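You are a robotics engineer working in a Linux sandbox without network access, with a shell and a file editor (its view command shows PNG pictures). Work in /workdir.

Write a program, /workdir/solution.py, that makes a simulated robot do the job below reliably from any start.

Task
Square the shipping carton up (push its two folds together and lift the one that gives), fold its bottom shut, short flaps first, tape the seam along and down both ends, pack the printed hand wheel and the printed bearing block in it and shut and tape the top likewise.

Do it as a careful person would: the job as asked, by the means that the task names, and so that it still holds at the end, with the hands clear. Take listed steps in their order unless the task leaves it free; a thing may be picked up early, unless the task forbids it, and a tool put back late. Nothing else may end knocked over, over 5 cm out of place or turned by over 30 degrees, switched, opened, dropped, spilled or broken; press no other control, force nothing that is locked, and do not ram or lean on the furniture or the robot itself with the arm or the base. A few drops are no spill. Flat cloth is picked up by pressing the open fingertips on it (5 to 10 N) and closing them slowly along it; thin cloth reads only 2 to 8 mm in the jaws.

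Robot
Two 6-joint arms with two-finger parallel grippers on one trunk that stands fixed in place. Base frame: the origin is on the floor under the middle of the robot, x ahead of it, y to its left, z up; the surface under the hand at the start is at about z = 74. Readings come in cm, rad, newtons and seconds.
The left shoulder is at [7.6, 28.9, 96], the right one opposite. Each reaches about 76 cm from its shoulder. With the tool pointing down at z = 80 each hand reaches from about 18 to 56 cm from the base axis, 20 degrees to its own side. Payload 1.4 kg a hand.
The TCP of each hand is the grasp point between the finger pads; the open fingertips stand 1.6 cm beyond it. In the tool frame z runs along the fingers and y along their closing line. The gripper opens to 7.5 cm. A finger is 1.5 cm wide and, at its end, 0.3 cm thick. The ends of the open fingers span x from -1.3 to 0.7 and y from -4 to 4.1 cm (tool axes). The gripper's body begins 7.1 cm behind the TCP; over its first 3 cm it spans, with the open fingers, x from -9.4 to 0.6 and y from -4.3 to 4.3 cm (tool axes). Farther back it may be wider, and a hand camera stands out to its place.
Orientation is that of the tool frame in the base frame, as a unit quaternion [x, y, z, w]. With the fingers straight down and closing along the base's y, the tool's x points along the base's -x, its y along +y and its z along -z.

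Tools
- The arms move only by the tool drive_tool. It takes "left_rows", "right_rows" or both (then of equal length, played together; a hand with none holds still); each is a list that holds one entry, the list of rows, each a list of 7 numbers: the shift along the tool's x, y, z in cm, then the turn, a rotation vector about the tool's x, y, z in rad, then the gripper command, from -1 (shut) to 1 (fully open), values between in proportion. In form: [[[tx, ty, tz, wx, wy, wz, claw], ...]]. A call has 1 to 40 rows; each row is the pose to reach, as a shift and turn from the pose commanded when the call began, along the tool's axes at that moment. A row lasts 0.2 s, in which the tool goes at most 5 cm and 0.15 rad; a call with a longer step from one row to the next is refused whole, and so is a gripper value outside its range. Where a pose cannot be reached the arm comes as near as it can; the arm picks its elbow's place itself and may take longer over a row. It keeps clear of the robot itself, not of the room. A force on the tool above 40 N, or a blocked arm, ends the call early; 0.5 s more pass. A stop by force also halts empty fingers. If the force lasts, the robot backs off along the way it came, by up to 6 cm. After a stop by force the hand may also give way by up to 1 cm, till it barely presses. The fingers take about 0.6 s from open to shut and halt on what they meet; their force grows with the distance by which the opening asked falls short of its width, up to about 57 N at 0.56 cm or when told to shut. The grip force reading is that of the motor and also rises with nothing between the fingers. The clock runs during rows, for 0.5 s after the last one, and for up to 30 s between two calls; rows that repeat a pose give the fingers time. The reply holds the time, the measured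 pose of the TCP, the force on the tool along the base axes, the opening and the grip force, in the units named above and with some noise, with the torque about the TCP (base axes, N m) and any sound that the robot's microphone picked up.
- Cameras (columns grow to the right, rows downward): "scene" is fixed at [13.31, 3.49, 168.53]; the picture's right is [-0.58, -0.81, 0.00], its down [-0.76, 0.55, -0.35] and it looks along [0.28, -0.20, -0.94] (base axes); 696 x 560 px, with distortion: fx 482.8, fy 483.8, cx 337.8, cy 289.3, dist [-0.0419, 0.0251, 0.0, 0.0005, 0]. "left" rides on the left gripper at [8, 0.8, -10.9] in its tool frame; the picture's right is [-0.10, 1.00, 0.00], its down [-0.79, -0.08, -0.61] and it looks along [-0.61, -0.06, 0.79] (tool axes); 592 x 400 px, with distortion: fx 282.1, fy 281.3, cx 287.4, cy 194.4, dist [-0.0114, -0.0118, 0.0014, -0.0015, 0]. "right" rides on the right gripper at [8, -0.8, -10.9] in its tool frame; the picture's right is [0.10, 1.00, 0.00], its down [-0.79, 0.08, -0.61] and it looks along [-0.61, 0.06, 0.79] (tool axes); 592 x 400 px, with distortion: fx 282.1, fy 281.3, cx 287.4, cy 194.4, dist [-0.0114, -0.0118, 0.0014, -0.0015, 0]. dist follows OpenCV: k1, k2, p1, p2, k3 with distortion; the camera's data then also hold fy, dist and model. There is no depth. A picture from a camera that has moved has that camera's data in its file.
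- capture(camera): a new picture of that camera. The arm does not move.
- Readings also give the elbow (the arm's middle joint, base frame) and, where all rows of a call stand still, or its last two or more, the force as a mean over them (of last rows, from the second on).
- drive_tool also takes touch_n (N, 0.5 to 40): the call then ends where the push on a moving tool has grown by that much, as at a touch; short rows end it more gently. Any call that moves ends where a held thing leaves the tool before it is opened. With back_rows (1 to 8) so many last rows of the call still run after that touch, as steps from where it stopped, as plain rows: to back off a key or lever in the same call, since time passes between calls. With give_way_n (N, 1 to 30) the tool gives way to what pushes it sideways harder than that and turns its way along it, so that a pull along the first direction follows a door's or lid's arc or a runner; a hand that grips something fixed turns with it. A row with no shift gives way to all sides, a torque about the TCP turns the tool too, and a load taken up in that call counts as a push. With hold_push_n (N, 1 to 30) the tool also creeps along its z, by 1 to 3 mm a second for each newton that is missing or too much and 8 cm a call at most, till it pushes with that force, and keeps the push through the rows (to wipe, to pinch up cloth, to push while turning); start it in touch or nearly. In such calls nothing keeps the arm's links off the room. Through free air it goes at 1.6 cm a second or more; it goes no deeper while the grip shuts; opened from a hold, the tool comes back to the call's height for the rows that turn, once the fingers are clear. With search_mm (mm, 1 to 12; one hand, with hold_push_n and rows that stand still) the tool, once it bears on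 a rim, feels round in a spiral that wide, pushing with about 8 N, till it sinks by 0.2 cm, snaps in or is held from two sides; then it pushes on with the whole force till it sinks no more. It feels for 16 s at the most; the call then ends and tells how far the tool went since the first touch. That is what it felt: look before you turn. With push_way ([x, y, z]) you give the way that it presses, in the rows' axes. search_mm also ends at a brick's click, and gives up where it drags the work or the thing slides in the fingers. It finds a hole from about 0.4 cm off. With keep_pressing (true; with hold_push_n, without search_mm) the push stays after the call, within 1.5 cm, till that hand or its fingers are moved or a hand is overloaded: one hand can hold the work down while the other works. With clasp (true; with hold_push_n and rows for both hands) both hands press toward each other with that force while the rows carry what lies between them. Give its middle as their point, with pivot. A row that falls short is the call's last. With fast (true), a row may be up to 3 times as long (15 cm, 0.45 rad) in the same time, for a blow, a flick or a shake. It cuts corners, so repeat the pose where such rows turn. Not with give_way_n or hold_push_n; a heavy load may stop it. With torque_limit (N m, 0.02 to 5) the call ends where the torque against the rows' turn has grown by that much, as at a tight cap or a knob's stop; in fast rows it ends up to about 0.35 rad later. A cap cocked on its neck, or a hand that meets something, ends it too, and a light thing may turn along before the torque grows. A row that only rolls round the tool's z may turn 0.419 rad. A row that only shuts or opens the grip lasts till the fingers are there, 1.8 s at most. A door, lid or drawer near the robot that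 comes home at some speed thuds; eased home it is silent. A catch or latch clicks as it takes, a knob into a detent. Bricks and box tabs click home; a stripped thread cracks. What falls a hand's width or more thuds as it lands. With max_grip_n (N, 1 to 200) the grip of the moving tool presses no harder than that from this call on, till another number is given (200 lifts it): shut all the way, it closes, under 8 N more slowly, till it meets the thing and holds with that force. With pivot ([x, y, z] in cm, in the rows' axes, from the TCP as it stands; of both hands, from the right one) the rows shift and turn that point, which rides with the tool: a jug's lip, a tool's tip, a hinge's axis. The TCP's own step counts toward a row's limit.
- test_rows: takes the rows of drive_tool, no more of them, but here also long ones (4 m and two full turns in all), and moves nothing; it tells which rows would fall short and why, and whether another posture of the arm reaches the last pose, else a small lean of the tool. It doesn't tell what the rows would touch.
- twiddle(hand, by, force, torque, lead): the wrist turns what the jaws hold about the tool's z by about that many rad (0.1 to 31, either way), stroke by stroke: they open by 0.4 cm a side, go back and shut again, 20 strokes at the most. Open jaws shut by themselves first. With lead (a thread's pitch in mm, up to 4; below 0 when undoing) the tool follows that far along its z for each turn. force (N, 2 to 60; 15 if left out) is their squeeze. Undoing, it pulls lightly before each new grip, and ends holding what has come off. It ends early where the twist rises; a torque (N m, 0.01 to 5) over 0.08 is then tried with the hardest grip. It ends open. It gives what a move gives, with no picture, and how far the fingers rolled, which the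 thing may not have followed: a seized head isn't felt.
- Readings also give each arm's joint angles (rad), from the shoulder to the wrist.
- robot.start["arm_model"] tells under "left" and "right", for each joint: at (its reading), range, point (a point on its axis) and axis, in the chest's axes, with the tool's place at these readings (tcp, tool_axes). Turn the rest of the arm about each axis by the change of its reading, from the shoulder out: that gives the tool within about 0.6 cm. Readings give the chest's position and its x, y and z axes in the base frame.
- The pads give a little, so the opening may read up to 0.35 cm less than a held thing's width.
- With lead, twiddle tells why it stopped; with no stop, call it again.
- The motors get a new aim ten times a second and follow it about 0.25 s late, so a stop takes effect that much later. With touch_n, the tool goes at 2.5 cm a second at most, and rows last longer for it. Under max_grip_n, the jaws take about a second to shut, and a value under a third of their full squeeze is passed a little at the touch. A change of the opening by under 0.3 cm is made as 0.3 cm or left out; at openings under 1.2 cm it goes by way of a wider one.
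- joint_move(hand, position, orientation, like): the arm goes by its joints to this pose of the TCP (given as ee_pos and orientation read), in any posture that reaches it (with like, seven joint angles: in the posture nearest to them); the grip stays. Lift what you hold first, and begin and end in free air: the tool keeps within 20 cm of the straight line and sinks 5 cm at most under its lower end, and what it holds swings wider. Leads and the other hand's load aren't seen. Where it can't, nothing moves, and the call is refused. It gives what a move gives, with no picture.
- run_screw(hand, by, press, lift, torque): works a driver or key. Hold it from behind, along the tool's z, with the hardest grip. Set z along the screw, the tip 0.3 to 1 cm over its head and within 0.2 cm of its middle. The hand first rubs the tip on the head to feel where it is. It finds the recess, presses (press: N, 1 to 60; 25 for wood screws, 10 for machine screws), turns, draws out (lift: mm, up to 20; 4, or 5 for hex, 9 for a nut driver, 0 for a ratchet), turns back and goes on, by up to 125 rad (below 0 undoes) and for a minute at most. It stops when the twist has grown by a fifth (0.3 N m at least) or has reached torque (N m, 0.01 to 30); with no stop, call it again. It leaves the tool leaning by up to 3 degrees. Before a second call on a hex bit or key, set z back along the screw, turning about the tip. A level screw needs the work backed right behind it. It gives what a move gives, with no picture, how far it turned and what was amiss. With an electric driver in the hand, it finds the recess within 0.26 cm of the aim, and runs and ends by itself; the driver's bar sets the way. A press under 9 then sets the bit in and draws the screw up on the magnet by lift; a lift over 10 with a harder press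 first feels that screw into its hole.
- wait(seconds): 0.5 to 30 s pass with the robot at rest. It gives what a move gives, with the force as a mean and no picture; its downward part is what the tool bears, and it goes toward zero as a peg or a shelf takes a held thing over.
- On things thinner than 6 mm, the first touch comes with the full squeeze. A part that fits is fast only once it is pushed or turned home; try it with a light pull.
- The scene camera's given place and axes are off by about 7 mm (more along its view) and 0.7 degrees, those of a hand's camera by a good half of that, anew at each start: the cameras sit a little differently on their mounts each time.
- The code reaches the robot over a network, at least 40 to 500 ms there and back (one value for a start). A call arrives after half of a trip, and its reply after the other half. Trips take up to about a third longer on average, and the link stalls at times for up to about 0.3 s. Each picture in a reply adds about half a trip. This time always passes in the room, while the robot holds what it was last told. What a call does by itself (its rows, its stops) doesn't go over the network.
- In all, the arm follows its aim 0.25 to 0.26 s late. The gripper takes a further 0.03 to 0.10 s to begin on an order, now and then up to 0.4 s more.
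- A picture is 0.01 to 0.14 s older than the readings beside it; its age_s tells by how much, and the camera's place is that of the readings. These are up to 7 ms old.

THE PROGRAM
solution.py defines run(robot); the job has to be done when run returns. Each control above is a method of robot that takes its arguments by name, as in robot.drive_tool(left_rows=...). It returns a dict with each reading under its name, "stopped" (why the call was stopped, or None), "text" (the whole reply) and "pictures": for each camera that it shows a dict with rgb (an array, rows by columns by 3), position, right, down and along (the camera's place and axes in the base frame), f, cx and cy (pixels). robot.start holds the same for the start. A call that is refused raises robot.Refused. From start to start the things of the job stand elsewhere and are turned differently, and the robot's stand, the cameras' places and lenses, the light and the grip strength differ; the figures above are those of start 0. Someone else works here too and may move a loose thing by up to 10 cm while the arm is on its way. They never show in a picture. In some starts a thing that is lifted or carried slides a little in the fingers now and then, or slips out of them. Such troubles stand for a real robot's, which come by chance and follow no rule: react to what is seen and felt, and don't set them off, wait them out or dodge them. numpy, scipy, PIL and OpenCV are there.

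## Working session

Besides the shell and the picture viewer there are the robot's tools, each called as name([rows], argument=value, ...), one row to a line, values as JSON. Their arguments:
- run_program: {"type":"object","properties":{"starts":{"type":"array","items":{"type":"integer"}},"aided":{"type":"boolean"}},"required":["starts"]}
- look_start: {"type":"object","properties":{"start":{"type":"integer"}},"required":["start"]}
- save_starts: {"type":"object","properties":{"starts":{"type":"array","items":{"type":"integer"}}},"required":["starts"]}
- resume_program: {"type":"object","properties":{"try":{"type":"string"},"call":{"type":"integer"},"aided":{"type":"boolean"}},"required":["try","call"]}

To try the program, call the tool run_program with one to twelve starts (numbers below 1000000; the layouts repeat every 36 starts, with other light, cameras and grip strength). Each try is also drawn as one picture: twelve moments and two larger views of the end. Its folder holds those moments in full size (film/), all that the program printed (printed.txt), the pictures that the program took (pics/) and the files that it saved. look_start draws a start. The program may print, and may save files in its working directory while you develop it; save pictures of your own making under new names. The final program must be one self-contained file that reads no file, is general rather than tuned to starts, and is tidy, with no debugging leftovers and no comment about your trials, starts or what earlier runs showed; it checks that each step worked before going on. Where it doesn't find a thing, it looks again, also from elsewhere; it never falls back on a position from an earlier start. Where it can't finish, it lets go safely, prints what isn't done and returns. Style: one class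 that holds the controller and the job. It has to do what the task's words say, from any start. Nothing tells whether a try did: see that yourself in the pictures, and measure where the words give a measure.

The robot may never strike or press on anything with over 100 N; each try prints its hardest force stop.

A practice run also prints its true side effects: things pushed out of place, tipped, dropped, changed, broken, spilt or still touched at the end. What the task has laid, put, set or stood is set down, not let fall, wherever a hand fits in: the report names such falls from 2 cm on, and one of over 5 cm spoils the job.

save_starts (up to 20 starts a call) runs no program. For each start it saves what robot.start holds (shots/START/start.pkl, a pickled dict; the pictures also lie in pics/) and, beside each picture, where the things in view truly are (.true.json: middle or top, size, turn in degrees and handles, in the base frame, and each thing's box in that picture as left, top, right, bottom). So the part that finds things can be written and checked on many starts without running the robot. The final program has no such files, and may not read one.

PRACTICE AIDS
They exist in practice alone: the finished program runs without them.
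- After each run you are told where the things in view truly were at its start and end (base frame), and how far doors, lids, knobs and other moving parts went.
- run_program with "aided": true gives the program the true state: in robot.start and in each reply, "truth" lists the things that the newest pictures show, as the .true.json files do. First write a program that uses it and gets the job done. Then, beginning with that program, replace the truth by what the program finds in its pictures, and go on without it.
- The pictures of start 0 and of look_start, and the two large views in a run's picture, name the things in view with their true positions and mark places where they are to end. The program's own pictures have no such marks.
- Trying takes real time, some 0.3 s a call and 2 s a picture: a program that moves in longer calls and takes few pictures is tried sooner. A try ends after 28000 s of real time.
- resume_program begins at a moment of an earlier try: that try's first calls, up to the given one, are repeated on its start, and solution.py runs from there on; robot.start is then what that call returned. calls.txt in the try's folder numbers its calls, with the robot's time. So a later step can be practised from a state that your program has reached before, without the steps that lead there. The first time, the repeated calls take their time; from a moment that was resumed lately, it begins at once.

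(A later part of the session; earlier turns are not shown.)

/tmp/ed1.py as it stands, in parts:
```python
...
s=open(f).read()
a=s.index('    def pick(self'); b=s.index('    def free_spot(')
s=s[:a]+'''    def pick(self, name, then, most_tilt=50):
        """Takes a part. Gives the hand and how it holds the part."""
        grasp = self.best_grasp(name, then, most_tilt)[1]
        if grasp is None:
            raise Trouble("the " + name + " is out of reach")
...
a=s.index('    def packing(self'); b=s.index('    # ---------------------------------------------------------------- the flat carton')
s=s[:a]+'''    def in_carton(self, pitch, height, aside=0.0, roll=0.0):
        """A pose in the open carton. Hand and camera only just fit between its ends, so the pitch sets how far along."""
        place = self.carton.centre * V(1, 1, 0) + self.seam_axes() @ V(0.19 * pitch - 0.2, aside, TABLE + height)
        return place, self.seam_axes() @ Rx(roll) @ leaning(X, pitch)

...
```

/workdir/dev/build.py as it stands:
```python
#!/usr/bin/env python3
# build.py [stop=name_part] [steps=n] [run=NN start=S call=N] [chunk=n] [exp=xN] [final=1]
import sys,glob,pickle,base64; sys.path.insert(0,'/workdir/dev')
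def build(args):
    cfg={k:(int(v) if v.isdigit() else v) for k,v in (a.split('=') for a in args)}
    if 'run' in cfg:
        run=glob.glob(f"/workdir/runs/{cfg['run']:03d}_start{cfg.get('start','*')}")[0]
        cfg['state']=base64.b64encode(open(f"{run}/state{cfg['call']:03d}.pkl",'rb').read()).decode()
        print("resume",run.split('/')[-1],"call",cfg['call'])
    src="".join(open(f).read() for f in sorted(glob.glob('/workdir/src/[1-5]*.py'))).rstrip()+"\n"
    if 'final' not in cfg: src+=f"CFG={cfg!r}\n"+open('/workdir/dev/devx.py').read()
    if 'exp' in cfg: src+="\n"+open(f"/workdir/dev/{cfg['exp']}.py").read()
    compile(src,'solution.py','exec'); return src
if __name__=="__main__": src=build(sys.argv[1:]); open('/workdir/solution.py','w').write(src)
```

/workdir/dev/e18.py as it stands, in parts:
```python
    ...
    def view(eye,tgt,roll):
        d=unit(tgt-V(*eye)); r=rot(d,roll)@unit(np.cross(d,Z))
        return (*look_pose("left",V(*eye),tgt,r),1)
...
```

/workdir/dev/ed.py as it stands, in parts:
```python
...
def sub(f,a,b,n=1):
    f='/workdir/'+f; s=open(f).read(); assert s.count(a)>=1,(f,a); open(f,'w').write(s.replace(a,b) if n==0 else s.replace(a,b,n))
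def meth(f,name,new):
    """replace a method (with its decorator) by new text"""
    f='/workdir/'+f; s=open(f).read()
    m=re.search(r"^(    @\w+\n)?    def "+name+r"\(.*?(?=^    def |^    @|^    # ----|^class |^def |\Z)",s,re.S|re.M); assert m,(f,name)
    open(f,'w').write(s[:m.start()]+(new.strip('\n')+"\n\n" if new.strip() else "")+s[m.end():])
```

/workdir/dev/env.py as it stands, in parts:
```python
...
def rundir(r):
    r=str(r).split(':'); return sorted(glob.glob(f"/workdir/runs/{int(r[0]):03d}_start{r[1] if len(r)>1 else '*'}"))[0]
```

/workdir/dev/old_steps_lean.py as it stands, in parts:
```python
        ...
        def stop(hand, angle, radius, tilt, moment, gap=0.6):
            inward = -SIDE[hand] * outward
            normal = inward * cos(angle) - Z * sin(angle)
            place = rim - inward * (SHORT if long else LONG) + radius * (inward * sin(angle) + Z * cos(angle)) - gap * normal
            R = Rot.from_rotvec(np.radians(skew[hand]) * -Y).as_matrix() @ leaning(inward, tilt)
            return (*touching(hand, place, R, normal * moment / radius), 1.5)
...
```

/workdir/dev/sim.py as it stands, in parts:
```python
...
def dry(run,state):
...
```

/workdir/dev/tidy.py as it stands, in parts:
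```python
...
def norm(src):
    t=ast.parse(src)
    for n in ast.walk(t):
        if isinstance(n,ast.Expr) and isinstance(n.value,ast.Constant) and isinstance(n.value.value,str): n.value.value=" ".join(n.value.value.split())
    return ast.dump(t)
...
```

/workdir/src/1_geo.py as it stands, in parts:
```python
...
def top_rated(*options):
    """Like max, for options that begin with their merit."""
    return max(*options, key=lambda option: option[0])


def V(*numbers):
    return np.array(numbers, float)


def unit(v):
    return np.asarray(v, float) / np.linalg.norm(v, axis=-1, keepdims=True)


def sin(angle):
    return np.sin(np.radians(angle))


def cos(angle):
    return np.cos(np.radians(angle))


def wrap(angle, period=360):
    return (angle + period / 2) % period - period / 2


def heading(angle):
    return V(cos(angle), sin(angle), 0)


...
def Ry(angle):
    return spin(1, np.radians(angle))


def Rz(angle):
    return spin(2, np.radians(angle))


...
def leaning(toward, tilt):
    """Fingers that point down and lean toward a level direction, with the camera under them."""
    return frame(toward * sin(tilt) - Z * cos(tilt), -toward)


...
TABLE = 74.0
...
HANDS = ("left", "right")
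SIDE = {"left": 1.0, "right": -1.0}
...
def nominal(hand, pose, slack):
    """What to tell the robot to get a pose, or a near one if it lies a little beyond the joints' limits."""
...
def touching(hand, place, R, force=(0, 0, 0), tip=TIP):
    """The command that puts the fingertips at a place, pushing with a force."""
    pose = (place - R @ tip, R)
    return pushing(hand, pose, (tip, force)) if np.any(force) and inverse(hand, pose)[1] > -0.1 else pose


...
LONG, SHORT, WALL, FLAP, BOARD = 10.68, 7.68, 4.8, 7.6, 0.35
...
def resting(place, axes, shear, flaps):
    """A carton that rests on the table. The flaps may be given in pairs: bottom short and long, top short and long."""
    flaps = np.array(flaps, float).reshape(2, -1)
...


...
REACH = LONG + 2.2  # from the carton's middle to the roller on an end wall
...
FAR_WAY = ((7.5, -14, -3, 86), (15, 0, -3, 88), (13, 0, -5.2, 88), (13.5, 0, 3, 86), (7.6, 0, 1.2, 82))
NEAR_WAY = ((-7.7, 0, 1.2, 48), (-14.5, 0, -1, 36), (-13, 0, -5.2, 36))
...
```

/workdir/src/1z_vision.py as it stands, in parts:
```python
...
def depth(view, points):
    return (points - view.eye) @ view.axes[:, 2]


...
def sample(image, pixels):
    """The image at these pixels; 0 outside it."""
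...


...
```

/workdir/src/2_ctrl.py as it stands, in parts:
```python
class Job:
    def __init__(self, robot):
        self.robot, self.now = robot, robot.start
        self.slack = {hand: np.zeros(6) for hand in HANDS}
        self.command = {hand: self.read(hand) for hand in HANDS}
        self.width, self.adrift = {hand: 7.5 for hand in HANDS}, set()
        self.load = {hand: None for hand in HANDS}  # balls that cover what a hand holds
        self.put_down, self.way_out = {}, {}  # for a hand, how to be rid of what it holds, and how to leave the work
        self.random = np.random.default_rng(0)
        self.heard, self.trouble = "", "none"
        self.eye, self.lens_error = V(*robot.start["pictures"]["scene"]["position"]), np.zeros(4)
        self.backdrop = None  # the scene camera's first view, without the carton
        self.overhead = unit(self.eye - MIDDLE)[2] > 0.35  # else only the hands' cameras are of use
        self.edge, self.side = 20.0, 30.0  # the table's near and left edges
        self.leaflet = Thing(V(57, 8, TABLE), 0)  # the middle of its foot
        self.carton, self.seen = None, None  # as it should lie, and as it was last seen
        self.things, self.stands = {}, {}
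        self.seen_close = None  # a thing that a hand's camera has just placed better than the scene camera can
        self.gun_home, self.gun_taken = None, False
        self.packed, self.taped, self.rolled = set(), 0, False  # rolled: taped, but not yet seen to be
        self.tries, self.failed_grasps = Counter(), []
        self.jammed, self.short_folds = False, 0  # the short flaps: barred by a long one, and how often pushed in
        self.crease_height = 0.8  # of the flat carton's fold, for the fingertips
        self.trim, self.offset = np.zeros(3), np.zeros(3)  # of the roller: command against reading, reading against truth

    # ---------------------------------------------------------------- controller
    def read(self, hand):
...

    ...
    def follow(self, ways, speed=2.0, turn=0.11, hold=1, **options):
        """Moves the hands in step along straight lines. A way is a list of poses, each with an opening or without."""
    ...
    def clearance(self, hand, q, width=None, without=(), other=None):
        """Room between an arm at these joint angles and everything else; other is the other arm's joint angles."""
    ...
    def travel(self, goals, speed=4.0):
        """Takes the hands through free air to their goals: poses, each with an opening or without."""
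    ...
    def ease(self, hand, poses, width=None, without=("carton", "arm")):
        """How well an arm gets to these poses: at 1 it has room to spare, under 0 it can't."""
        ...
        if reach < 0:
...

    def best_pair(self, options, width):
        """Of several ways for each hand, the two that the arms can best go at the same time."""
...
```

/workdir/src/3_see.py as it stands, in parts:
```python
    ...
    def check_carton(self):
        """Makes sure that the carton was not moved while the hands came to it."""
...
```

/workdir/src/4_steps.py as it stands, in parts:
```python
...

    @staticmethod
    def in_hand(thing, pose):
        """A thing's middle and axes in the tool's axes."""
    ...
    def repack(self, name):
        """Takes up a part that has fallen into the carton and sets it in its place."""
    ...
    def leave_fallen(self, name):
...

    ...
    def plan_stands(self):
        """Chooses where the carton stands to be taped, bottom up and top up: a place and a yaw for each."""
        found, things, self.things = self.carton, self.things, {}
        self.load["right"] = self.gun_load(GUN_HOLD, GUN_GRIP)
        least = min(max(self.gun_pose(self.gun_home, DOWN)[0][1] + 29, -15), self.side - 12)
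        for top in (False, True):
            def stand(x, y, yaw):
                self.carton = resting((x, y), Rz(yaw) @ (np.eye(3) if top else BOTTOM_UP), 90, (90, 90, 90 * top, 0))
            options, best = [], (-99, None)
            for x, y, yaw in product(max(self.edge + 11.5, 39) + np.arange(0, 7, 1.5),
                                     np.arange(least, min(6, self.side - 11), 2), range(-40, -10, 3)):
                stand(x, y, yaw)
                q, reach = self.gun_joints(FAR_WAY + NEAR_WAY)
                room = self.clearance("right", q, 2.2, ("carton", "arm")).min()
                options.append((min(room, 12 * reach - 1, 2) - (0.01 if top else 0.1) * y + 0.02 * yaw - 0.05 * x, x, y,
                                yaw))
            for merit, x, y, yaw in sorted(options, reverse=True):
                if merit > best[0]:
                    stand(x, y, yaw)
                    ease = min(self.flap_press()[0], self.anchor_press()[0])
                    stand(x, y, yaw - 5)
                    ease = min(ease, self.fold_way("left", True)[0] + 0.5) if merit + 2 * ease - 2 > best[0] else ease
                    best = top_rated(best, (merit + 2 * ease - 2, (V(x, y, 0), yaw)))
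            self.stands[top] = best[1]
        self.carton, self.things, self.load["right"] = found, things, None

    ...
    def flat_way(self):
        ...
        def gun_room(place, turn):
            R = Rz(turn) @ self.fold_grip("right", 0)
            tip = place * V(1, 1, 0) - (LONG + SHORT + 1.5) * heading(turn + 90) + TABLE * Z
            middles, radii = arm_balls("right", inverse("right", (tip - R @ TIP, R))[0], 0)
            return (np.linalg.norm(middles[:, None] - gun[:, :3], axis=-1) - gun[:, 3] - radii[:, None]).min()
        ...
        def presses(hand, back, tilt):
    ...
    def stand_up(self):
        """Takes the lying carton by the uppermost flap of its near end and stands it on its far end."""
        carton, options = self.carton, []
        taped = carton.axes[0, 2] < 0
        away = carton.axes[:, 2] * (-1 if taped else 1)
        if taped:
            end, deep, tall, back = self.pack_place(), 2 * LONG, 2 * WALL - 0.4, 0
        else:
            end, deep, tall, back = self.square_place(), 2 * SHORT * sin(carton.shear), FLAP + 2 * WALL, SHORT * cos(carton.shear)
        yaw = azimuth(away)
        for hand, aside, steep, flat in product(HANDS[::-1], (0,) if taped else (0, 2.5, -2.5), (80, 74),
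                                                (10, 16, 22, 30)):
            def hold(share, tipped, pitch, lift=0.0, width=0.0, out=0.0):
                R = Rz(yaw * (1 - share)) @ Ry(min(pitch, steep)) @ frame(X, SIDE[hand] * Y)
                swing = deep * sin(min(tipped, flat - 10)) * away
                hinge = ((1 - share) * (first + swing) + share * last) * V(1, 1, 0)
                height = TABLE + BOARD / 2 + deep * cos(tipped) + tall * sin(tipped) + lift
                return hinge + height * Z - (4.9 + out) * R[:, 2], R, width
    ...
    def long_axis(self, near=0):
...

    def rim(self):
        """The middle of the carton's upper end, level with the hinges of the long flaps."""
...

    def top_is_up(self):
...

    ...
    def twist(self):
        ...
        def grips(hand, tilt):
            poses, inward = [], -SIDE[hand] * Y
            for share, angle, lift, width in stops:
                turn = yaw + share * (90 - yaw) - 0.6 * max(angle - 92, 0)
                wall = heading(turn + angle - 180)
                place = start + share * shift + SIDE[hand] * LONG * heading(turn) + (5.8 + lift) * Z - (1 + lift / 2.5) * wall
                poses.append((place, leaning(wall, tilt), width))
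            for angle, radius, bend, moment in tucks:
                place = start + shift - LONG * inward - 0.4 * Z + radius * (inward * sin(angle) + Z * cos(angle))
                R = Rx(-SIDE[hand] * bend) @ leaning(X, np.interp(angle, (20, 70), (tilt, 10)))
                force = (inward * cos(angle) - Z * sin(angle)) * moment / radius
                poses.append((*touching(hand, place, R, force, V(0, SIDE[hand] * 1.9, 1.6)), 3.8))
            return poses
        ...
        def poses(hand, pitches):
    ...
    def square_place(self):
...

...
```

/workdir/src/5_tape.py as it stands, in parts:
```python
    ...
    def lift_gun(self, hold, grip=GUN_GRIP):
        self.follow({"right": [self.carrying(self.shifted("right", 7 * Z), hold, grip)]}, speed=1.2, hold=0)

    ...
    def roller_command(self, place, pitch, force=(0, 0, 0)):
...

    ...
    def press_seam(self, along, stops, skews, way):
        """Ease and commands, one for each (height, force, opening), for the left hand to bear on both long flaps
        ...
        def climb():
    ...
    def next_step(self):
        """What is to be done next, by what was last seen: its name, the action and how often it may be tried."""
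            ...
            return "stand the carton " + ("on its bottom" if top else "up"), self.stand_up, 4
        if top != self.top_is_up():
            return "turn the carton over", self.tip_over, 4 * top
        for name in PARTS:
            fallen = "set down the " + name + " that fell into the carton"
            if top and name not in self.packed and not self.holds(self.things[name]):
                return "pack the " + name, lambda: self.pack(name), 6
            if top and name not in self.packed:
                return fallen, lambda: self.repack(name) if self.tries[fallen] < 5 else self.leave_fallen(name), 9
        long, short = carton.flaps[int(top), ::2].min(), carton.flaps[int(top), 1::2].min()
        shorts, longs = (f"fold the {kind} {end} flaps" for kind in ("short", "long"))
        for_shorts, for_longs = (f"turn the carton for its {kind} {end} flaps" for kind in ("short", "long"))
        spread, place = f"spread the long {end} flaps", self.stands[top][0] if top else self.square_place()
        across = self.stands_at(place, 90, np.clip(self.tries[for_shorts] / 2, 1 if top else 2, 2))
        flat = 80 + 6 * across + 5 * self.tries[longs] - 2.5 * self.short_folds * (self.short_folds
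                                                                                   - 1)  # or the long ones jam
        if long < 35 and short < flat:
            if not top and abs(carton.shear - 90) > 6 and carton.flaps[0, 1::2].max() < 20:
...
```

```bash
cd /workdir && python3 - <<'EOF'
exec(open('/workdir/dev/ed.py').read())
sub('src/2_ctrl.py','''        self.trim, self.offset = np.zeros(3), np.zeros(3)  # of the roller: command against reading, reading against truth
''','''        self.trim = np.zeros(3)  # of the roller's command against its reading
        self.offset = np.zeros(3)  # of the roller's reading against the truth
''')
sub('src/4_steps.py','''            end, deep, tall, back = self.square_place(), 2 * SHORT * sin(carton.shear), FLAP + 2 * WALL, SHORT * cos(carton.shear)
''','''            end, deep, tall = self.square_place(), 2 * SHORT * sin(carton.shear), FLAP + 2 * WALL
            back = SHORT * cos(carton.shear)
''')
sub('src/4_steps.py','''                place = start + share * shift + SIDE[hand] * LONG * heading(turn) + (5.8 + lift) * Z - (1 + lift / 2.5) * wall
                poses.append((place, leaning(wall, tilt), width))
''','''                hinge = start + share * shift + SIDE[hand] * LONG * heading(turn)
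                poses.append((hinge + (5.8 + lift) * Z - (1 + lift / 2.5) * wall, leaning(wall, tilt), width))
''')
for f,n in (('src/4_steps.py','grasps'),('src/4_steps.py','fold_grip'),('src/5_tape.py','gun_pose'),('src/5_tape.py','carrying')):
    sub(f,f"    def {n}(self, ",f"    @staticmethod\n    def {n}(")
sub('src/5_tape.py','''                return fallen, lambda: self.repack(name) if self.tries[fallen] < 5 else self.leave_fallen(name), 9
''','''                return fallen, lambda: (self.repack if self.tries[fallen] < 5 else self.leave_fallen)(name), 9
''')
EOF
python3 dev/tidy.py; diff /tmp/src_119 src | grep "^>" | cut -c3- | grep -v top_rated | head -150
```

```text
    """Like max, for options that begin with their merit."""
    return max(*options, key=lambda option: option[0])


    """The best merit near a start and its parameters, found by drawing ever nearer to the best of a crowd of
    guesses."""
    shown = (sample(edges, pixels) * np.column_stack([dx * dx - dy * dy,
                                                      2 * dx * dy])[:, None]).sum(-1) / length[:, None]
    best, x = climb(merit, np.zeros(4 + len(free)), (loose, loose, 4 * loose, 6 * (guess.shear > 8), *[0] * len(free)),
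                    12)
    places = V(*product(np.arange(-24, 25, 2), np.arange(-24, 25, 2),
                        [0])) + carton.centre * V(1, 1, 0) + (TABLE + 8) * Z
               for R in [np.eye(3), BOTTOM_UP] + lying for yaw in range(0, 360, 20)
               for shift in product((-3, 0, 3), repeat=2)]
    grown = (quads[:, :, None]
             + 2 * view.lens[0] / depth(view, carton.centre) * V(*product((-1, 1), (-1, 1)))).reshape(12, -1, 2)
        return carton._replace(centre=carton.centre + x[:3],
                               axes=Rot.from_rotvec(np.radians(x[3:])).as_matrix() @ carton.axes)
    "flat carton": [(card_colour,
                     [brick((x, x + 12.4), (y, y + 12.2), (0.6,)) for x in (-12.4, 0) for y in (-18.3, -6.1, 6.1)])],
    probes = [np.vstack([body.mean(0) + share * (body[::len(body) // 9 + 1] - body.mean(0)) for body in bodies
                         for share in (0.3, 0.75)])
        share = min(best / max(framed, 2.5 * area(HANDLE), 30),
                    1.6 * merit(x, [(looks[0][0], [HANDLE])]) / max(area(HANDLE), 30))
    floor = np.maximum(ramp(view.red - 0.5 * view.yellow, 0.1, 0.18) * ramp(view.yellow, 0.05, 0.15),
                       ramp(view.bright, -0.9, -1.3))
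        self.trim = np.zeros(3)  # of the roller's command against its reading
        self.offset = np.zeros(3)  # of the roller's reading against the truth
        commands = {hand: [(nominal(hand, pose, self.slack[hand]), width) for pose, width in row]
                    for hand, row in rows.items()}
            self.now = self.robot.joint_move(hand=hand, position=p.tolist(),
                                             like=list(self.now[hand + "_joint angles"]),
                np.max([(self.foot(y) - x) * cos(LEAN) + (z - TABLE) * sin(LEAN), z - 101,
                        y - self.leaflet.centre[1] - 22], 0),
        stretch = (middles[..., 10, 0] - 6) * np.cos(q[..., 0]) - (SIDE[hand] * middles[..., 10, 1]
                                                                   - 30) * np.sin(q[..., 0])
        """Joint angles from start to goal, closely spaced: a straight line, bowed so that it keeps clear of
        everything."""
            return np.maximum(np.minimum(need, margin) - self.clearance(hand, q, other=other),
                              0) + 30 * np.maximum(beyond, 0)
            rows[hand] = [(pose, self.width[hand])
                          for pose in zip(*forward(hand, (padded if together else steps)[hand]))]
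        rated = [[(self.ease(hand, way, width), way,
                   arm_balls(hand, [inverse(hand, pose)[0] for pose in way], width)[0][:, :16])
            view = view._replace(eye=place + axes @ read_axes.T @ (view.eye - read),
                                 axes=axes @ read_axes.T @ view.axes)
            merit = (np.minimum(self.sight(hand, q, targets), 4)
                     + 10 * np.minimum(self.clearance(hand, q, without=("arm",)) - 4, 0)
        for hand, swing, reach, height, tilt in product(HANDS, range(-75, 76, 15), range(20, 50, 6), (96, 102),
                                                        (0, 12, 25)):
        """Reads the flat carton, the loose things and the table's edges from a view, if the whole carton shows in
        it."""
                    sightings.append((hand, nominal(hand, (p, R), self.slack[hand]), R.T @ (seen.centre - p),
                                      R.T @ seen.axes))
        self.carton = self.seen = resting(carton.centre + doubt * x[:3], Rz(0.6 * doubt * x[2]) @ carton.axes,
                                          carton.shear, carton.flaps)
        found = (self.locate(view, name, least=0.35 if name in PARTS else 0.5)
                 for view in chain(*map(self.views, areas)))
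    @staticmethod
    def grasps(name, thing, most_tilt=50):
                ease *= 0.5 ** sum(by == hand and max(apart(pose, other) / V(3, 0.5)) < 1
                                   for by, other in self.failed_grasps)
        hulls = [cv2.convexHull(np.float32(outline[..., :2]).reshape(-1, 2))
                 for outline in outlines + [panels(self.carton)]]
        """A pose in the open carton. Hand and camera only just fit between its ends, so the pitch sets how far
        along."""
        self.way_out[hand] = lambda: self.follow({hand: [inside, over[:2]][int(self.tip(hand)[2] > inside[0][2]):]},
                                                 hold=0)
        """Ease and poses for setting a part on the carton's floor: the block along one long wall, the wheel along the
        other."""
                options.append((min(room, 12 * reach - 1, 2) - (0.01 if top else 0.1) * y + 0.02 * yaw - 0.05 * x, x, y,
                                yaw))
        if (abs(yaw) < 7 and -1.5 < start[0] - end[0] < 3.5 and -2 < start[1] - end[1] < 4
            and start[1] < self.side - 21.5
            way = [(start + f * (end - start) + sin(180 * f) * V(*bulge, 0), (1 - f) * yaw)
                   for f in np.linspace(0, 1, 9)]
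                               leaning(unit(tip - V(6, 30 * SIDE[hand], 0)), tilt), force), 0)
                    for tip, height, force in stops]
                                  presses(hand, back, tilt))
                                 for back, tilt in product((0, 4) if abs(yaw) < 45 else (0,), (15, 28, 40))])[1]
                for hand in HANDS}
    @staticmethod
    def fold_grip(hand, yaw, tilt=35):
                         "left": [self.at_fold("left", corner, -3 * Z - 0.6 * force * left) for _, force in stops]},
                        speed=0.5, hold=2)
            end, deep, tall = self.square_place(), 2 * SHORT * sin(carton.shear), FLAP + 2 * WALL
            back = SHORT * cos(carton.shear)
        for hand, aside, steep, flat in product(HANDS[::-1], (0,) if taped else (0, 2.5, -2.5), (80, 74),
                                                (10, 16, 22, 30)):
            way = [hold(0, 0, flat + 14, sink + 3, 7, 5.5), hold(0, 0, flat + 7, sink - 1.8, 7, 5.5),
                   hold(0, 0, flat, sink, 7),
                   hold(0, 0, flat, sink, 2.5), hold(0, flat - 10, flat), hold(0.1, flat - 2, flat),
                   hold(0.35, 36, 40, 0.5), hold(0.55, 52, 55, 1),
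        return self.carton.flaps[int(self.top_is_up()),
                                 np.argmax(np.array([Y, -X, -Y, X]) @ self.carton.axes.T @ inward)]
        return abs(wrap(yaw - self.long_axis(),
                        180)) < 4.5 * leeway and np.linalg.norm((place - self.rim())[:2]) < 1.8 * leeway
        stops = [(0, shear, 4.5, 6), (0, shear, 0, 6),
                 *[(f, shear + f * (over - shear), 0.5, 0) for f in np.linspace(0, 1, 6)],
        tucks = [(0, 5.7, 0, 0), (15, 5.7, 3, 12), (30, 5.7, 8, 16), (45, 5.6, 14, 18), (60, 5.5, 20, 19),
                 (80, 5.3, 24, 21),
                hinge = start + share * shift + SIDE[hand] * LONG * heading(turn)
                poses.append((hinge + (5.8 + lift) * Z - (1 + lift / 2.5) * wall, leaning(wall, tilt), width))
            self.follow({hand: [way[9][:2], (way[9][0] + 4.5 * Z, way[9][1])] for hand, way in ways.items()}, speed=1,
                        hold=0)
            stops = [(28, 11, 0), (28, 6, 0), (0, 5.6, 0), (-10, 5.6, 3), (-20, 5.6, 4), (0, 5.6, 0), (28, 6, 0),
                     (28, 11, 0)]
            return [(*touching(hand, self.rim() + (SHORT - 0.3 - 5.6 * sin(angle)) * out + height * Z, R, force * out),
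                     0)
                way, lag = [], V(*[(stop[3] - self.tip(hand)) @ along
                                   for hand, stop, along in zip(HANDS, stops, inward)])
        ways = self.best_pair({hand: [list(poses(hand, pitches))
                                      for pitches in product((30, 40, 15), (0, 12, 25), (10, 25, 35))]
            tipped = resting((x, carton.centre[1]), Rz(turn) @ Ry(90 * share) @ Rz(-yaw) @ carton.axes, 90,
                             carton.flaps)
    @staticmethod
    def gun_pose(gun, hold, grip=GUN_GRIP):
    @staticmethod
    def carrying(pose, hold, grip, share=1.0):
        return self.press_seam(-3, ((7, 0, 7.5), (4, 0, 7.5), (2, 6, 7), (1, 10.5, 6), (0.5, 13, 5.5), (0, 15, 5)),
                               (-25,), FAR_WAY)
        return self.press_seam(5, [(5, 0, 1.5), (0.3, 0, 1.5)] + [(0, force, 1.5) for force in (8, 13, 17)],
                               (-75, -60, -45), NEAR_WAY)
        self.follow({"right": [self.roller_command(place, 87) for place in (V(7.5, -6, 3), V(REACH + 2, 0, 3))]},
                    hold=0)
                return fallen, lambda: (self.repack if self.tries[fallen] < 5 else self.leave_fallen)(name), 9
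        flat = 80 + 6 * across + 5 * self.tries[longs] - 2.5 * self.short_folds * (self.short_folds
                                                                                   - 1)  # or the long ones jam
```

```bash
cd /workdir && cat >> dev/ed.py <<'EOF'
def rsub(f,a,b):
    """replace text, whatever its line breaks and indents"""
    f='/workdir/'+f; s=open(f).read(); p=r"\s+".join(map(re.escape,a.split())); m=re.search(p,s); assert m,(f,a)
    open(f,'w').write(s[:m.start()]+b+s[m.end():])
EOF
python3 - <<'EOF'
exec(open('/workdir/dev/ed.py').read())
f='src/1z_vision.py'
rsub(f,'The best merit near a start and its parameters, found by drawing ever nearer to the best of a crowd of guesses.','The best merit near a start and its parameters, found by closing in on the best of a crowd of guesses.')
rsub(f,'shown = (sample(edges, pixels) * np.column_stack([dx * dx - dy * dy, 2 * dx * dy])[:, None]).sum(-1) / length[:, None]','''doubled = np.column_stack([dx * dx - dy * dy, 2 * dx * dy])
    shown = (sample(edges, pixels) * doubled[:, None]).sum(-1) / length[:, None]''')
rsub(f,'best, x = climb(merit, np.zeros(4 + len(free)), (loose, loose, 4 * loose, 6 * (guess.shear > 8), *[0] * len(free)), 12)','''spread = (loose, loose, 4 * loose, 6 * (guess.shear > 8), *[0] * len(free))
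    best, x = climb(merit, np.zeros(len(spread)), spread, 12)''')
rsub(f,'places = V(*product(np.arange(-24, 25, 2), np.arange(-24, 25, 2), [0])) + carton.centre * V(1, 1, 0) + (TABLE + 8) * Z','places = V(*product(range(-24, 25, 2), range(-24, 25, 2), [TABLE + 8])) + carton.centre * V(1, 1, 0)')
rsub(f,'grown = (quads[:, :, None] + 2 * view.lens[0] / depth(view, carton.centre) * V(*product((-1, 1), (-1, 1)))).reshape(12, -1, 2)','''rim = 2 * view.lens[0] / depth(view, carton.centre) * V(*product((-1, 1), (-1, 1)))
    grown = (quads[:, :, None] + rim).reshape(12, -1, 2)''')
rsub(f,'''probes = [np.vstack([body.mean(0) + share * (body[::len(body) // 9 + 1] - body.mean(0)) for body in bodies for share in (0.3, 0.75)]) for _, bodies in looks]''','''probes = [np.vstack([body.mean(0) + share * (body[::len(body) // 9 + 1] - body.mean(0))
                         for body in bodies for share in (0.3, 0.75)]) for _, bodies in looks]''')
f='src/2_ctrl.py'
rsub(f,'stretch = (middles[..., 10, 0] - 6) * np.cos(q[..., 0]) - (SIDE[hand] * middles[..., 10, 1] - 30) * np.sin(q[..., 0])','stretch = (x[..., 10] - 6) * np.cos(q[..., 0]) - (SIDE[hand] * y[..., 10] - 30) * np.sin(q[..., 0])')
rsub(f,'Joint angles from start to goal, closely spaced: a straight line, bowed so that it keeps clear of everything.','Closely spaced joint angles from start to goal: a straight line, bowed to keep clear of everything.')
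rsub(f,'return np.maximum(np.minimum(need, margin) - self.clearance(hand, q, other=other), 0) + 30 * np.maximum(beyond, 0)','''short = np.minimum(need, margin) - self.clearance(hand, q, other=other)
            return np.maximum(short, 0) + 30 * np.maximum(beyond, 0)''')
f='src/3_see.py'
rsub(f,'for hand, swing, reach, height, tilt in product(HANDS, range(-75, 76, 15), range(20, 50, 6), (96, 102), (0, 12, 25)):','''for hand, swing, reach, height, tilt in product(
                HANDS, range(-75, 76, 15), range(20, 50, 6), (96, 102), (0, 12, 25)):''')
rsub(f,"Reads the flat carton, the loose things and the table's edges from a view, if the whole carton shows in it.","Reads the flat carton, the loose things and the table's edges from a view, if it shows the whole carton.")
rsub(f,'sightings.append((hand, nominal(hand, (p, R), self.slack[hand]), R.T @ (seen.centre - p), R.T @ seen.axes))','''read = nominal(hand, (p, R), self.slack[hand])
                    sightings.append((hand, read, R.T @ (seen.centre - p), R.T @ seen.axes))''')
f='src/4_steps.py'
rsub(f,'A pose in the open carton. Hand and camera only just fit between its ends, so the pitch sets how far along.','A pose in the open carton. Hand and camera just fit between its ends, so the pitch sets how far along.')
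meth(f,'enter','''
    def enter(self, hand, over, inside):
        def leave():
            self.follow({hand: [inside, over[:2]] if self.tip(hand)[2] < inside[0][2] else [over[:2]]}, hold=0)
        self.travel({hand: over}, speed=3)
        self.check_carton()
        self.way_out[hand] = leave
        self.follow({hand: [inside]}, speed=1.5, hold=0)
''')
rsub(f,"Ease and poses for setting a part on the carton's floor: the block along one long wall, the wheel along the other.","Ease and poses for setting a part on the carton's floor: the block by one wall, the wheel by the other.")
rsub(f,'options.append((min(room, 12 * reach - 1, 2) - (0.01 if top else 0.1) * y + 0.02 * yaw - 0.05 * x, x, y, yaw))','''merit = min(room, 12 * reach - 1, 2) - (0.01 if top else 0.1) * y + 0.02 * yaw - 0.05 * x
                options.append((merit, x, y, yaw))''')
rsub(f,'''if (abs(yaw) < 7 and -1.5 < start[0] - end[0] < 3.5 and -2 < start[1] - end[1] < 4 and start[1] < self.side - 21.5 and gun_room(start, yaw) > min(0.5, gun_room(end, 0) - 1)):''','''near = abs(yaw) < 7 and -1.5 < start[0] - end[0] < 3.5 and -2 < start[1] - end[1] < 4
        if near and start[1] < self.side - 21.5 and gun_room(start, yaw) > min(0.5, gun_room(end, 0) - 1):''')
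rsub(f,'''return [(*touching(hand, tip + (TABLE + 0.9 + height) * Z, leaning(unit(tip - V(6, 30 * SIDE[hand], 0)), tilt), force), 0) for tip, height, force in stops]
ways = {hand: top_rated([(self.ease(hand, presses(hand, back, tilt), 0) - back / 30 - tilt / 300, presses(hand, back, tilt))
for back, tilt in product((0, 4) if abs(yaw) < 45 else (0,), (15, 28, 40))])[1] for hand in HANDS}''','''foot = V(6, 30 * SIDE[hand], 0)
            poses = [(*touching(hand, tip + (TABLE + 0.9 + height) * Z, leaning(unit(tip - foot), tilt), force), 0)
                     for tip, height, force in stops]
            return self.ease(hand, poses, 0) - back / 30 - tilt / 300, poses
        choices = list(product((0, 4) if abs(yaw) < 45 else (0,), (15, 28, 40)))
        ways = {hand: top_rated(presses(hand, *choice) for choice in choices)[1] for hand in HANDS}''')
rsub(f,'for hand, aside, steep, flat in product(HANDS[::-1], (0,) if taped else (0, 2.5, -2.5), (80, 74), (10, 16, 22, 30)):','''for hand, aside, steep, flat in product(
                HANDS[::-1], (0,) if taped else (0, 2.5, -2.5), (80, 74), (10, 16, 22, 30)):''')
rsub(f,'''hold(0, 0, flat, sink, 7), hold(0, 0, flat, sink, 2.5), hold(0, flat - 10, flat), hold(0.1, flat - 2, flat), hold(0.35, 36, 40, 0.5), hold(0.55, 52, 55, 1),''','''hold(0, 0, flat, sink, 7), hold(0, 0, flat, sink, 2.5), hold(0, flat - 10, flat),
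                   hold(0.1, flat - 2, flat), hold(0.35, 36, 40, 0.5), hold(0.55, 52, 55, 1),''')
rsub(f,'return self.carton.flaps[int(self.top_is_up()), np.argmax(np.array([Y, -X, -Y, X]) @ self.carton.axes.T @ inward)]','''wall = np.argmax(np.array([Y, -X, -Y, X]) @ self.carton.axes.T @ inward)
        return self.carton.flaps[int(self.top_is_up()), wall]''')
rsub(f,'return abs(wrap(yaw - self.long_axis(), 180)) < 4.5 * leeway and np.linalg.norm((place - self.rim())[:2]) < 1.8 * leeway','''turned, off = abs(wrap(yaw - self.long_axis(), 180)), np.linalg.norm((place - self.rim())[:2])
        return turned < 4.5 * leeway and off < 1.8 * leeway''')
rsub(f,'(80, 5.3, 24, 21), (100, 5.1, 25, 22),','(80, 5.3, 24, 21), (100, 5.1, 25, 22),')
rsub(f,'self.follow({hand: [way[9][:2], (way[9][0] + 4.5 * Z, way[9][1])] for hand, way in ways.items()}, speed=1, hold=0)','''back = {hand: [way[9][:2], (way[9][0] + 4.5 * Z, way[9][1])] for hand, way in ways.items()}
            self.follow(back, speed=1, hold=0)''')
rsub(f,'''stops = [(28, 11, 0), (28, 6, 0), (0, 5.6, 0), (-10, 5.6, 3), (-20, 5.6, 4), (0, 5.6, 0), (28, 6, 0), (28, 11, 0)]
return [(*touching(hand, self.rim() + (SHORT - 0.3 - 5.6 * sin(angle)) * out + height * Z, R, force * out), 0)
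for angle, height, force in stops]''','''stops, hinge = [(28, 11, 0), (28, 6, 0), (0, 5.6, 0)], self.rim() + (SHORT - 0.3) * out
            return [(*touching(hand, hinge - 5.6 * sin(angle) * out + height * Z, R, force * out), 0)
                    for angle, height, force in stops + [(-10, 5.6, 3), (-20, 5.6, 4)] + stops[::-1]]''')
rsub(f,'way, lag = [], V(*[(stop[3] - self.tip(hand)) @ along for hand, stop, along in zip(HANDS, stops, inward)]) trim = np.clip(trim + 0.8 * lag, -1, 3)','''lag = V(*[(stop[3] - self.tip(hand)) @ along for hand, stop, along in zip(HANDS, stops, inward)])
                way, trim = [], np.clip(trim + 0.8 * lag, -1, 3)''')
rsub(f,'''ways = self.best_pair({hand: [list(poses(hand, pitches)) for pitches in product((30, 40, 15), (0, 12, 25), (10, 25, 35))] for hand in HANDS}, 7.5)''','''choices = list(product((30, 40, 15), (0, 12, 25), (10, 25, 35)))
        ways = self.best_pair({hand: [list(poses(hand, pitches)) for pitches in choices] for hand in HANDS}, 7.5)''')
rsub(f,'tipped = resting((x, carton.centre[1]), Rz(turn) @ Ry(90 * share) @ Rz(-yaw) @ carton.axes, 90, carton.flaps)','''axes = Rz(turn) @ Ry(90 * share) @ Rz(-yaw) @ carton.axes
            tipped = resting((x, carton.centre[1]), axes, 90, carton.flaps)''')
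f='src/5_tape.py'
rsub(f,'return self.press_seam(-3, ((7, 0, 7.5), (4, 0, 7.5), (2, 6, 7), (1, 10.5, 6), (0.5, 13, 5.5), (0, 15, 5)), (-25,), FAR_WAY)','''stops = (7, 0, 7.5), (4, 0, 7.5), (2, 6, 7), (1, 10.5, 6), (0.5, 13, 5.5), (0, 15, 5)
        return self.press_seam(-3, stops, (-25,), FAR_WAY)''')
rsub(f,'return self.press_seam(5, [(5, 0, 1.5), (0.3, 0, 1.5)] + [(0, force, 1.5) for force in (8, 13, 17)], (-75, -60, -45), NEAR_WAY)','''stops = (5, 0, 1.5), (0.3, 0, 1.5), (0, 8, 1.5), (0, 13, 1.5), (0, 17, 1.5)
        return self.press_seam(5, stops, (-75, -60, -45), NEAR_WAY)''')
rsub(f,'self.follow({"right": [self.roller_command(place, 87) for place in (V(7.5, -6, 3), V(REACH + 2, 0, 3))]}, hold=0)','''across = V(7.5, -6, 3), V(REACH + 2, 0, 3)
        self.follow({"right": [self.roller_command(place, 87) for place in across]}, hold=0)''')
rsub(f,'flat = 80 + 6 * across + 5 * self.tries[longs] - 2.5 * self.short_folds * (self.short_folds - 1)  # or the long ones jam','''# Short flaps that stand higher than this would jam the long ones.
        flat = 80 + 6 * across + 5 * self.tries[longs] - 2.5 * self.short_folds * (self.short_folds - 1)''')
EOF
sed -i 's/^\( *\)(80, 5.3, 24, 21), (100, 5.1, 25, 22),/\1(80, 5.3, 24, 21), (100, 5.1, 25, 22),/' src/4_steps.py; grep -n -A2 "tucks = " src/4_steps.py; python3 dev/tidy.py
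cat > dev/e62.py <<'EOF'
# dry-run every step of a run and print a checksum of the planned rows
exec(open('/workdir/dev/sim.py').read())
import sys
for f in sorted(glob.glob(rundir(sys.argv[1])+'/state*.pkl')):
    n=int(f[-7:-4]); j=dry(sys.argv[1],n)
    if j.loose or not j.stands: continue
    step=j.next_step()
    if not step: continue
    j.see_close=lambda h,name,j=j: j.things[name]; j.find=lambda name: None
    j.now={h+k:v for h in HANDS for k,v in (("_wrist_force",[0,0,0]),("_width",2),("_grasp_force",0))}
    try: step[1](); e=""
    except Trouble as t: e=str(t)
    print(n,step[0],len(j.log),round(sum(float(p[0].sum()+p[1].sum()) for rows in j.log for r in rows.values() for p,w in r),2),e)
EOF
cat dev/env.py | head -20; python3 dev/e62.py 114:151 > /tmp/new.txt 2>&1; mv src /tmp/src_new; cp -r /tmp/src_119 src; python3 dev/e62.py 114:151 > /tmp/old.txt 2>&1; rm -r src; mv /tmp/src_new src; diff /tmp/old.txt /tmp/new.txt && cat /tmp/new.txt
```

```text
467:        tucks = [(0, 5.7, 0, 0), (15, 5.7, 3, 12), (30, 5.7, 8, 16), (45, 5.6, 14, 18), (60, 5.5, 20, 19),
468-                 (80, 5.3, 24, 21), (100, 5.1, 25, 22), (70, 5.3, 20, 5), (40, 5.7, 12, 0), (10, 9.5, 5, 0)]
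469-
import sys,glob,pickle; sys.path.insert(0,'/workdir/dev')
from build import build
exec(compile(build([]),'/tmp/s.py','exec')); open('/tmp/s.py','w').write(build([]))
def rundir(r):
    r=str(r).split(':'); return sorted(glob.glob(f"/workdir/runs/{int(r[0]):03d}_start{r[1] if len(r)>1 else '*'}"))[0]
25 open the flat carton 15 21811.02 
49 open the flat carton 3 8701.36 
55 open the flat carton 11 6283.82 the left hand does not find the table
94 stand the carton up 6 9146.0 
105 turn the carton to square it 4 4378.25 
114 square the carton 6 18742.63 
127 fold the short bottom flaps 3 12845.7 
134 turn the carton for its long bottom flaps 5 7619.35 
144 fold the long bottom flaps 14 39697.18 
163 lay the gun ready 5 2383.31 
172 tape the bottom 14 17875.2 the gun does not meet the carton
258 turn the carton over 5 23164.85 
266 stand the carton on its bottom 6 9523.43 
277 pack the block 8 9437.52 
290 pack the wheel 7 6731.77 
302 turn the carton for its short top flaps 5 7312.42 
312 fold the short top flaps 12 37190.24 
329 fold the short top flaps 3 11020.63 
336 turn the carton for its long top flaps 5 6531.49 
346 fold the long top flaps 14 39233.02 
365 tape the top 18 21482.34 the gun does not meet the carton
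452 put the tape gun back 5 3090.96 
```

```bash
cd /workdir && cp -r src /tmp/src_120 && python3 dev/build.py final=1 && wc -l solution.py && awk 'length>120' solution.py | wc -l
```

```text
2105 solution.py
0
```

run_program(starts=[300,301,302,303,304,305,306,307,308,309,310,311])

```text
start 300: the program ran to its end; ended at 1301 s after 440 calls; force stops 0; side effects: none; picture: runs/120_start300/film.png
truly, at the start (base frame, cm): shipping carton middle [49.9, -3.8, 74.2], turned -90.0 degrees; printed hand wheel middle [44.3, 23.8, 75.5], turned -159.0 degrees; shipping carton inside top [45.7, -3.9, 81.8], turned -90.0 degrees; printed bearing block middle [57.7, 13.1, 75.7], turned 100.0 degrees; shipping carton left bottom flap middle [41.6, -0.9, 74.8], turned to 0.0 degrees (shut 90.0, open 0.0); shipping carton front bottom flap middle [41.2, -3.9, 74.2], turned to 0.0 degrees (shut 90.0, open 0.0); shipping carton back bottom flap middle [41.3, -18.9, 75.1], turned to 0.0 degrees (shut 90.0, open 0.0); shipping carton left wall middle [49.8, -0.8, 74.8], turned to 2.0 degrees (shut 90.0, open 0.0); shipping carton back wall middle [50.0, -18.8, 75.1], turned to 178.0 degrees (shut 90.0, open 0.0); shipping carton left top flap middle [58.1, -0.8, 74.8], turned to 0.0 degrees (shut 90.0, open 0.0); shipping carton front top flap middle [58.5, -3.8, 74.2], turned to 0.0 degrees (shut 90.0, open 0.0); shipping carton back top flap middle [58.6, -18.8, 75.1], turned to 0.0 degrees (shut 90.0, open 0.0)
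truly, at the end (base frame, cm): shipping carton middle [49.2, 6.2, 79.0], turned -15.0 degrees; printed hand wheel middle [42.8, -3.3, 76.2], turned 4.0 degrees; shipping carton inside top [47.2, -1.2, 74.8], turned -15.0 degrees; stepper driver middle [46.5, -54.0, 75.1], turned 82.0 degrees; red tape gun middle [53.7, -42.6, 76.9], turned 7.0 degrees; stepper driver middle [53.9, -54.0, 75.1], turned -5.0 degrees; stepper driver middle [50.2, -59.5, 75.1], turned -98.0 degrees; stepper driver middle [42.7, -59.5, 75.1], turned -90.0 degrees; stepper driver middle [57.7, -59.5, 75.1], turned 100.0 degrees; control unit middle [53.2, -76.0, 78.6], turned -90.0 degrees; shipping carton back wall middle [45.2, -8.7, 79.0], turned to 90.5 degrees (shut 90.0, open 0.0); shipping carton back top flap middle [46.2, -5.0, 83.8], turned to 90.5 degrees (shut 90.0, open 0.0); shipping carton back bottom flap middle [46.2, -5.0, 74.2], turned to 90.0 degrees (shut 90.0, open 0.0); shipping carton right top flap middle [53.8, -3.1, 83.1], turned to 94.1 degrees (shut 90.0, open 0.0); shipping carton right wall middle [57.5, -4.1, 79.0], turned to 89.5 degrees (shut 90.0, open 0.0); control board leaflet middle [78.6, -76.0, 87.3], turned -90.0 degrees
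truly, parts that move: shipping carton left bottom flap turns from 90 (shut) to 0 (open) degrees: 0 at the start, 0 to 158.5 on the way, 89.9 at the end; shipping carton front bottom flap turns from 90 (shut) to 0 (open) degrees: 0 at the start, -0.4 to 90.6 on the way, 90 at the end; shipping carton back bottom flap turns from 90 (shut) to 0 (open) degrees: 0 at the start, -7.4 to 90.7 on the way, 90 at the end; shipping carton left wall turns from 90 (shut) to 0 (open) degrees: 2 at the start, 2 to 135 on the way, 89.5 at the end; shipping carton back wall turns from 90 (shut) to 0 (open) degrees: 178 at the start, 45 to 178 on the way, 90.5 at the end; shipping carton left top flap turns from 90 (shut) to 0 (open) degrees: 0 at the start, -6.5 to 155.2 on the way, 95.2 at the end; shipping carton front top flap turns from 90 (shut) to 0 (open) degrees: 0 at the start, -0.4 to 90.6 on the way, 90.6 at the end; shipping carton back top flap turns from 90 (shut) to 0 (open) degrees: 0 at the start, -0.7 to 90.6 on the way, 90.5 at the end
Done: the carton is packed and taped.

start 301: the program ran to its end; ended at 1210 s after 468 calls; force stops 0; side effects: none; picture: runs/120_start301/film.png
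truly, at the start (base frame, cm): shipping carton middle [34.1, -9.4, 74.2], turned -55.0 degrees; printed hand wheel middle [26.6, 12.6, 75.5], turned 97.0 degrees; shipping carton inside top [30.7, -11.8, 81.8], turned -55.0 degrees; printed bearing block middle [54.5, 8.3, 75.7], turned -49.0 degrees; shipping carton left bottom flap middle [25.7, -11.7, 74.8], turned to 0.0 degrees (shut 90.0, open 0.0); shipping carton front bottom flap middle [27.1, -14.4, 74.2], turned to 0.0 degrees (shut 90.0, open 0.0); shipping carton back bottom flap middle [35.7, -26.6, 75.1], turned to 0.0 degrees (shut 90.0, open 0.0); shipping carton left wall middle [32.4, -6.9, 74.8], turned to 2.0 degrees (shut 90.0, open 0.0); shipping carton back wall middle [42.8, -21.7, 75.1], turned to 178.0 degrees (shut 90.0, open 0.0); shipping carton left top flap middle [39.1, -2.2, 74.8], turned to 0.0 degrees (shut 90.0, open 0.0); shipping carton front top flap middle [41.2, -4.4, 74.2], turned to 0.0 degrees (shut 90.0, open 0.0); shipping carton back top flap middle [49.8, -16.7, 75.1], turned to 0.0 degrees (shut 90.0, open 0.0); red tape gun middle [40.8, -47.2, 76.9], turned 18.0 degrees
truly, at the end (base frame, cm): shipping carton middle [47.5, 4.2, 79.0], turned -18.0 degrees; printed hand wheel middle [41.5, -5.8, 76.2], turned -58.0 degrees; red tape gun middle [40.5, -46.5, 76.9], turned 18.0 degrees; stepper driver middle [36.5, -64.0, 75.1], turned 82.0 degrees; stepper driver middle [43.9, -64.0, 75.1], turned -5.0 degrees; stepper driver middle [32.7, -69.5, 75.1], turned -90.0 degrees; stepper driver middle [40.2, -69.5, 75.1], turned -98.0 degrees; stepper driver middle [47.7, -69.5, 75.1], turned 100.0 degrees; control unit middle [43.2, -86.0, 78.6], turned -90.0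 degrees; fan mount middle [29.2, -86.0, 74.7], turned -90.0 degrees; shipping carton back wall middle [43.2, -10.6, 79.0], turned to 91.5 degrees (shut 90.0, open 0.0); shipping carton back top flap middle [44.3, -6.9, 83.8], turned to 90.3 degrees (shut 90.0, open 0.0)
truly, parts that move: shipping carton left bottom flap turns from 90 (shut) to 0 (open) degrees: 0 at the start, 0 to 157.3 on the way, 89.8 at the end; shipping carton front bottom flap turns from 90 (shut) to 0 (open) degrees: 0 at the start, -0.8 to 90.6 on the way, 90.1 at the end; shipping carton back bottom flap turns from 90 (shut) to 0 (open) degrees: 0 at the start, -5.9 to 90.6 on the way, 90 at the end; shipping carton left wall turns from 90 (shut) to 0 (open) degrees: 2 at the start, 2 to 135 on the way, 88.5 at the end; shipping carton back wall turns from 90 (shut) to 0 (open) degrees: 178 at the start, 45 to 178 on the way, 91.5 at the end; shipping carton left top flap turns from 90 (shut) to 0 (open) degrees: 0 at the start, -6.1 to 155.1 on the way, 94.6 at the end; shipping carton front top flap turns from 90 (shut) to 0 (open) degrees: 0 at the start, -1.2 to 90.5 on the way, 90.5 at the end; shipping carton back top flap turns from 90 (shut) to 0 (open) degrees: 0 at the start, -0.8 to 90.5 on the way, 90.3 at the end
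Done: the carton is packed and taped.

start 302: the program ran to its end; ended at 1127 s after 442 calls; force stops 0; side effects: none; picture: runs/120_start302/film.png
truly, at the start (base frame, cm): shipping carton middle [39.6, -3.8, 74.2], turned -117.0 degrees; printed hand wheel middle [28.9, 17.6, 75.5], turned -6.0 degrees; shipping carton inside top [35.9, -1.9, 81.8], turned -117.0 degrees; printed bearing block middle [56.5, 16.6, 75.7], turned 153.0 degrees; shipping carton back bottom flap middle [25.2, -13.3, 75.1], turned to 0.0 degrees (shut 90.0, open 0.0); shipping carton back wall middle [32.9, -17.2, 75.1], turned to 178.0 degrees (shut 90.0, open 0.0); shipping carton front bottom flap middle [31.9, 0.1, 74.2], turned to 0.0 degrees (shut 90.0, open 0.0); shipping carton left bottom flap middle [33.6, 2.6, 74.8], turned to 0.0 degrees (shut 90.0, open 0.0); shipping carton left wall middle [41.0, -1.1, 74.8], turned to 2.0 degrees (shut 90.0, open 0.0); shipping carton back top flap middle [40.6, -21.1, 75.1], turned to 0.0 degrees (shut 90.0, open 0.0); shipping carton front top flap middle [47.4, -7.7, 74.2], turned to 0.0 degrees (shut 90.0, open 0.0); shipping carton left top flap middle [48.4, -4.8, 74.8], turned to 0.0 degrees (shut 90.0, open 0.0)
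truly, at the end (base frame, cm): shipping carton middle [42.6, 2.6, 79.0], turned -17.0 degrees; printed hand wheel middle [36.0, -6.1, 76.2], turned 154.0 degrees; red tape gun middle [40.2, -45.1, 76.9], turned -4.0 degrees; stepper driver middle [36.5, -59.0, 75.1], turned 82.0 degrees; stepper driver middle [43.9, -59.0, 75.1], turned -5.0 degrees; stepper driver middle [32.7, -64.5, 75.1], turned -90.0 degrees; stepper driver middle [40.2, -64.5, 75.1], turned -98.0 degrees; stepper driver middle [47.7, -64.5, 75.1], turned 100.0 degrees; shipping carton back wall middle [38.6, -12.3, 79.0], turned to 92.1 degrees (shut 90.0, open 0.0); fan mount middle [29.2, -81.0, 74.7], turned -90.0 degrees; control unit middle [43.2, -81.0, 78.6], turned -90.0 degrees; shipping carton back top flap middle [39.7, -8.6, 83.8], turned to 90.3 degrees (shut 90.0, open 0.0); shipping carton back bottom flap middle [39.7, -8.6, 74.2], turned to 90.0 degrees (shut 90.0, open 0.0); shipping carton right top flap middle [47.1, -7.0, 83.3], turned to 91.7 degrees (shut 90.0, open 0.0); carton leaflet middle [68.4, -21.8, 87.3], turned -91.0 degrees; shipping carton right wall middle [50.8, -8.0, 79.0], turned to 87.9 degrees (shut 90.0, open 0.0)
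truly, parts that move: shipping carton back bottom flap turns from 90 (shut) to 0 (open) degrees: 0 at the start, -4.9 to 90.5 on the way, 90 at the end; shipping carton back wall turns from 90 (shut) to 0 (open) degrees: 178 at the start, 45 to 178 on the way, 92.1 at the end; shipping carton front bottom flap turns from 90 (shut) to 0 (open) degrees: 0 at the start, -0.3 to 90.5 on the way, 90.1 at the end; shipping carton left bottom flap turns from 90 (shut) to 0 (open) degrees: 0 at the start, 0 to 158.7 on the way, 89.9 at the end; shipping carton left wall turns from 90 (shut) to 0 (open) degrees: 2 at the start, 2 to 135 on the way, 87.9 at the end; shipping carton back top flap turns from 90 (shut) to 0 (open) degrees: 0 at the start, -0.9 to 90.4 on the way, 90.3 at the end; shipping carton front top flap turns from 90 (shut) to 0 (open) degrees: 0 at the start, 0 to 90.5 on the way, 90.5 at the end; shipping carton left top flap turns from 90 (shut) to 0 (open) degrees: 0 at the start, -6 to 155.8 on the way, 94.7 at the end
Done: the carton is packed and taped.

start 303: the program ran to its end; ended at 1141 s after 438 calls; force stops 0; side effects: none; picture: runs/120_start303/film.png
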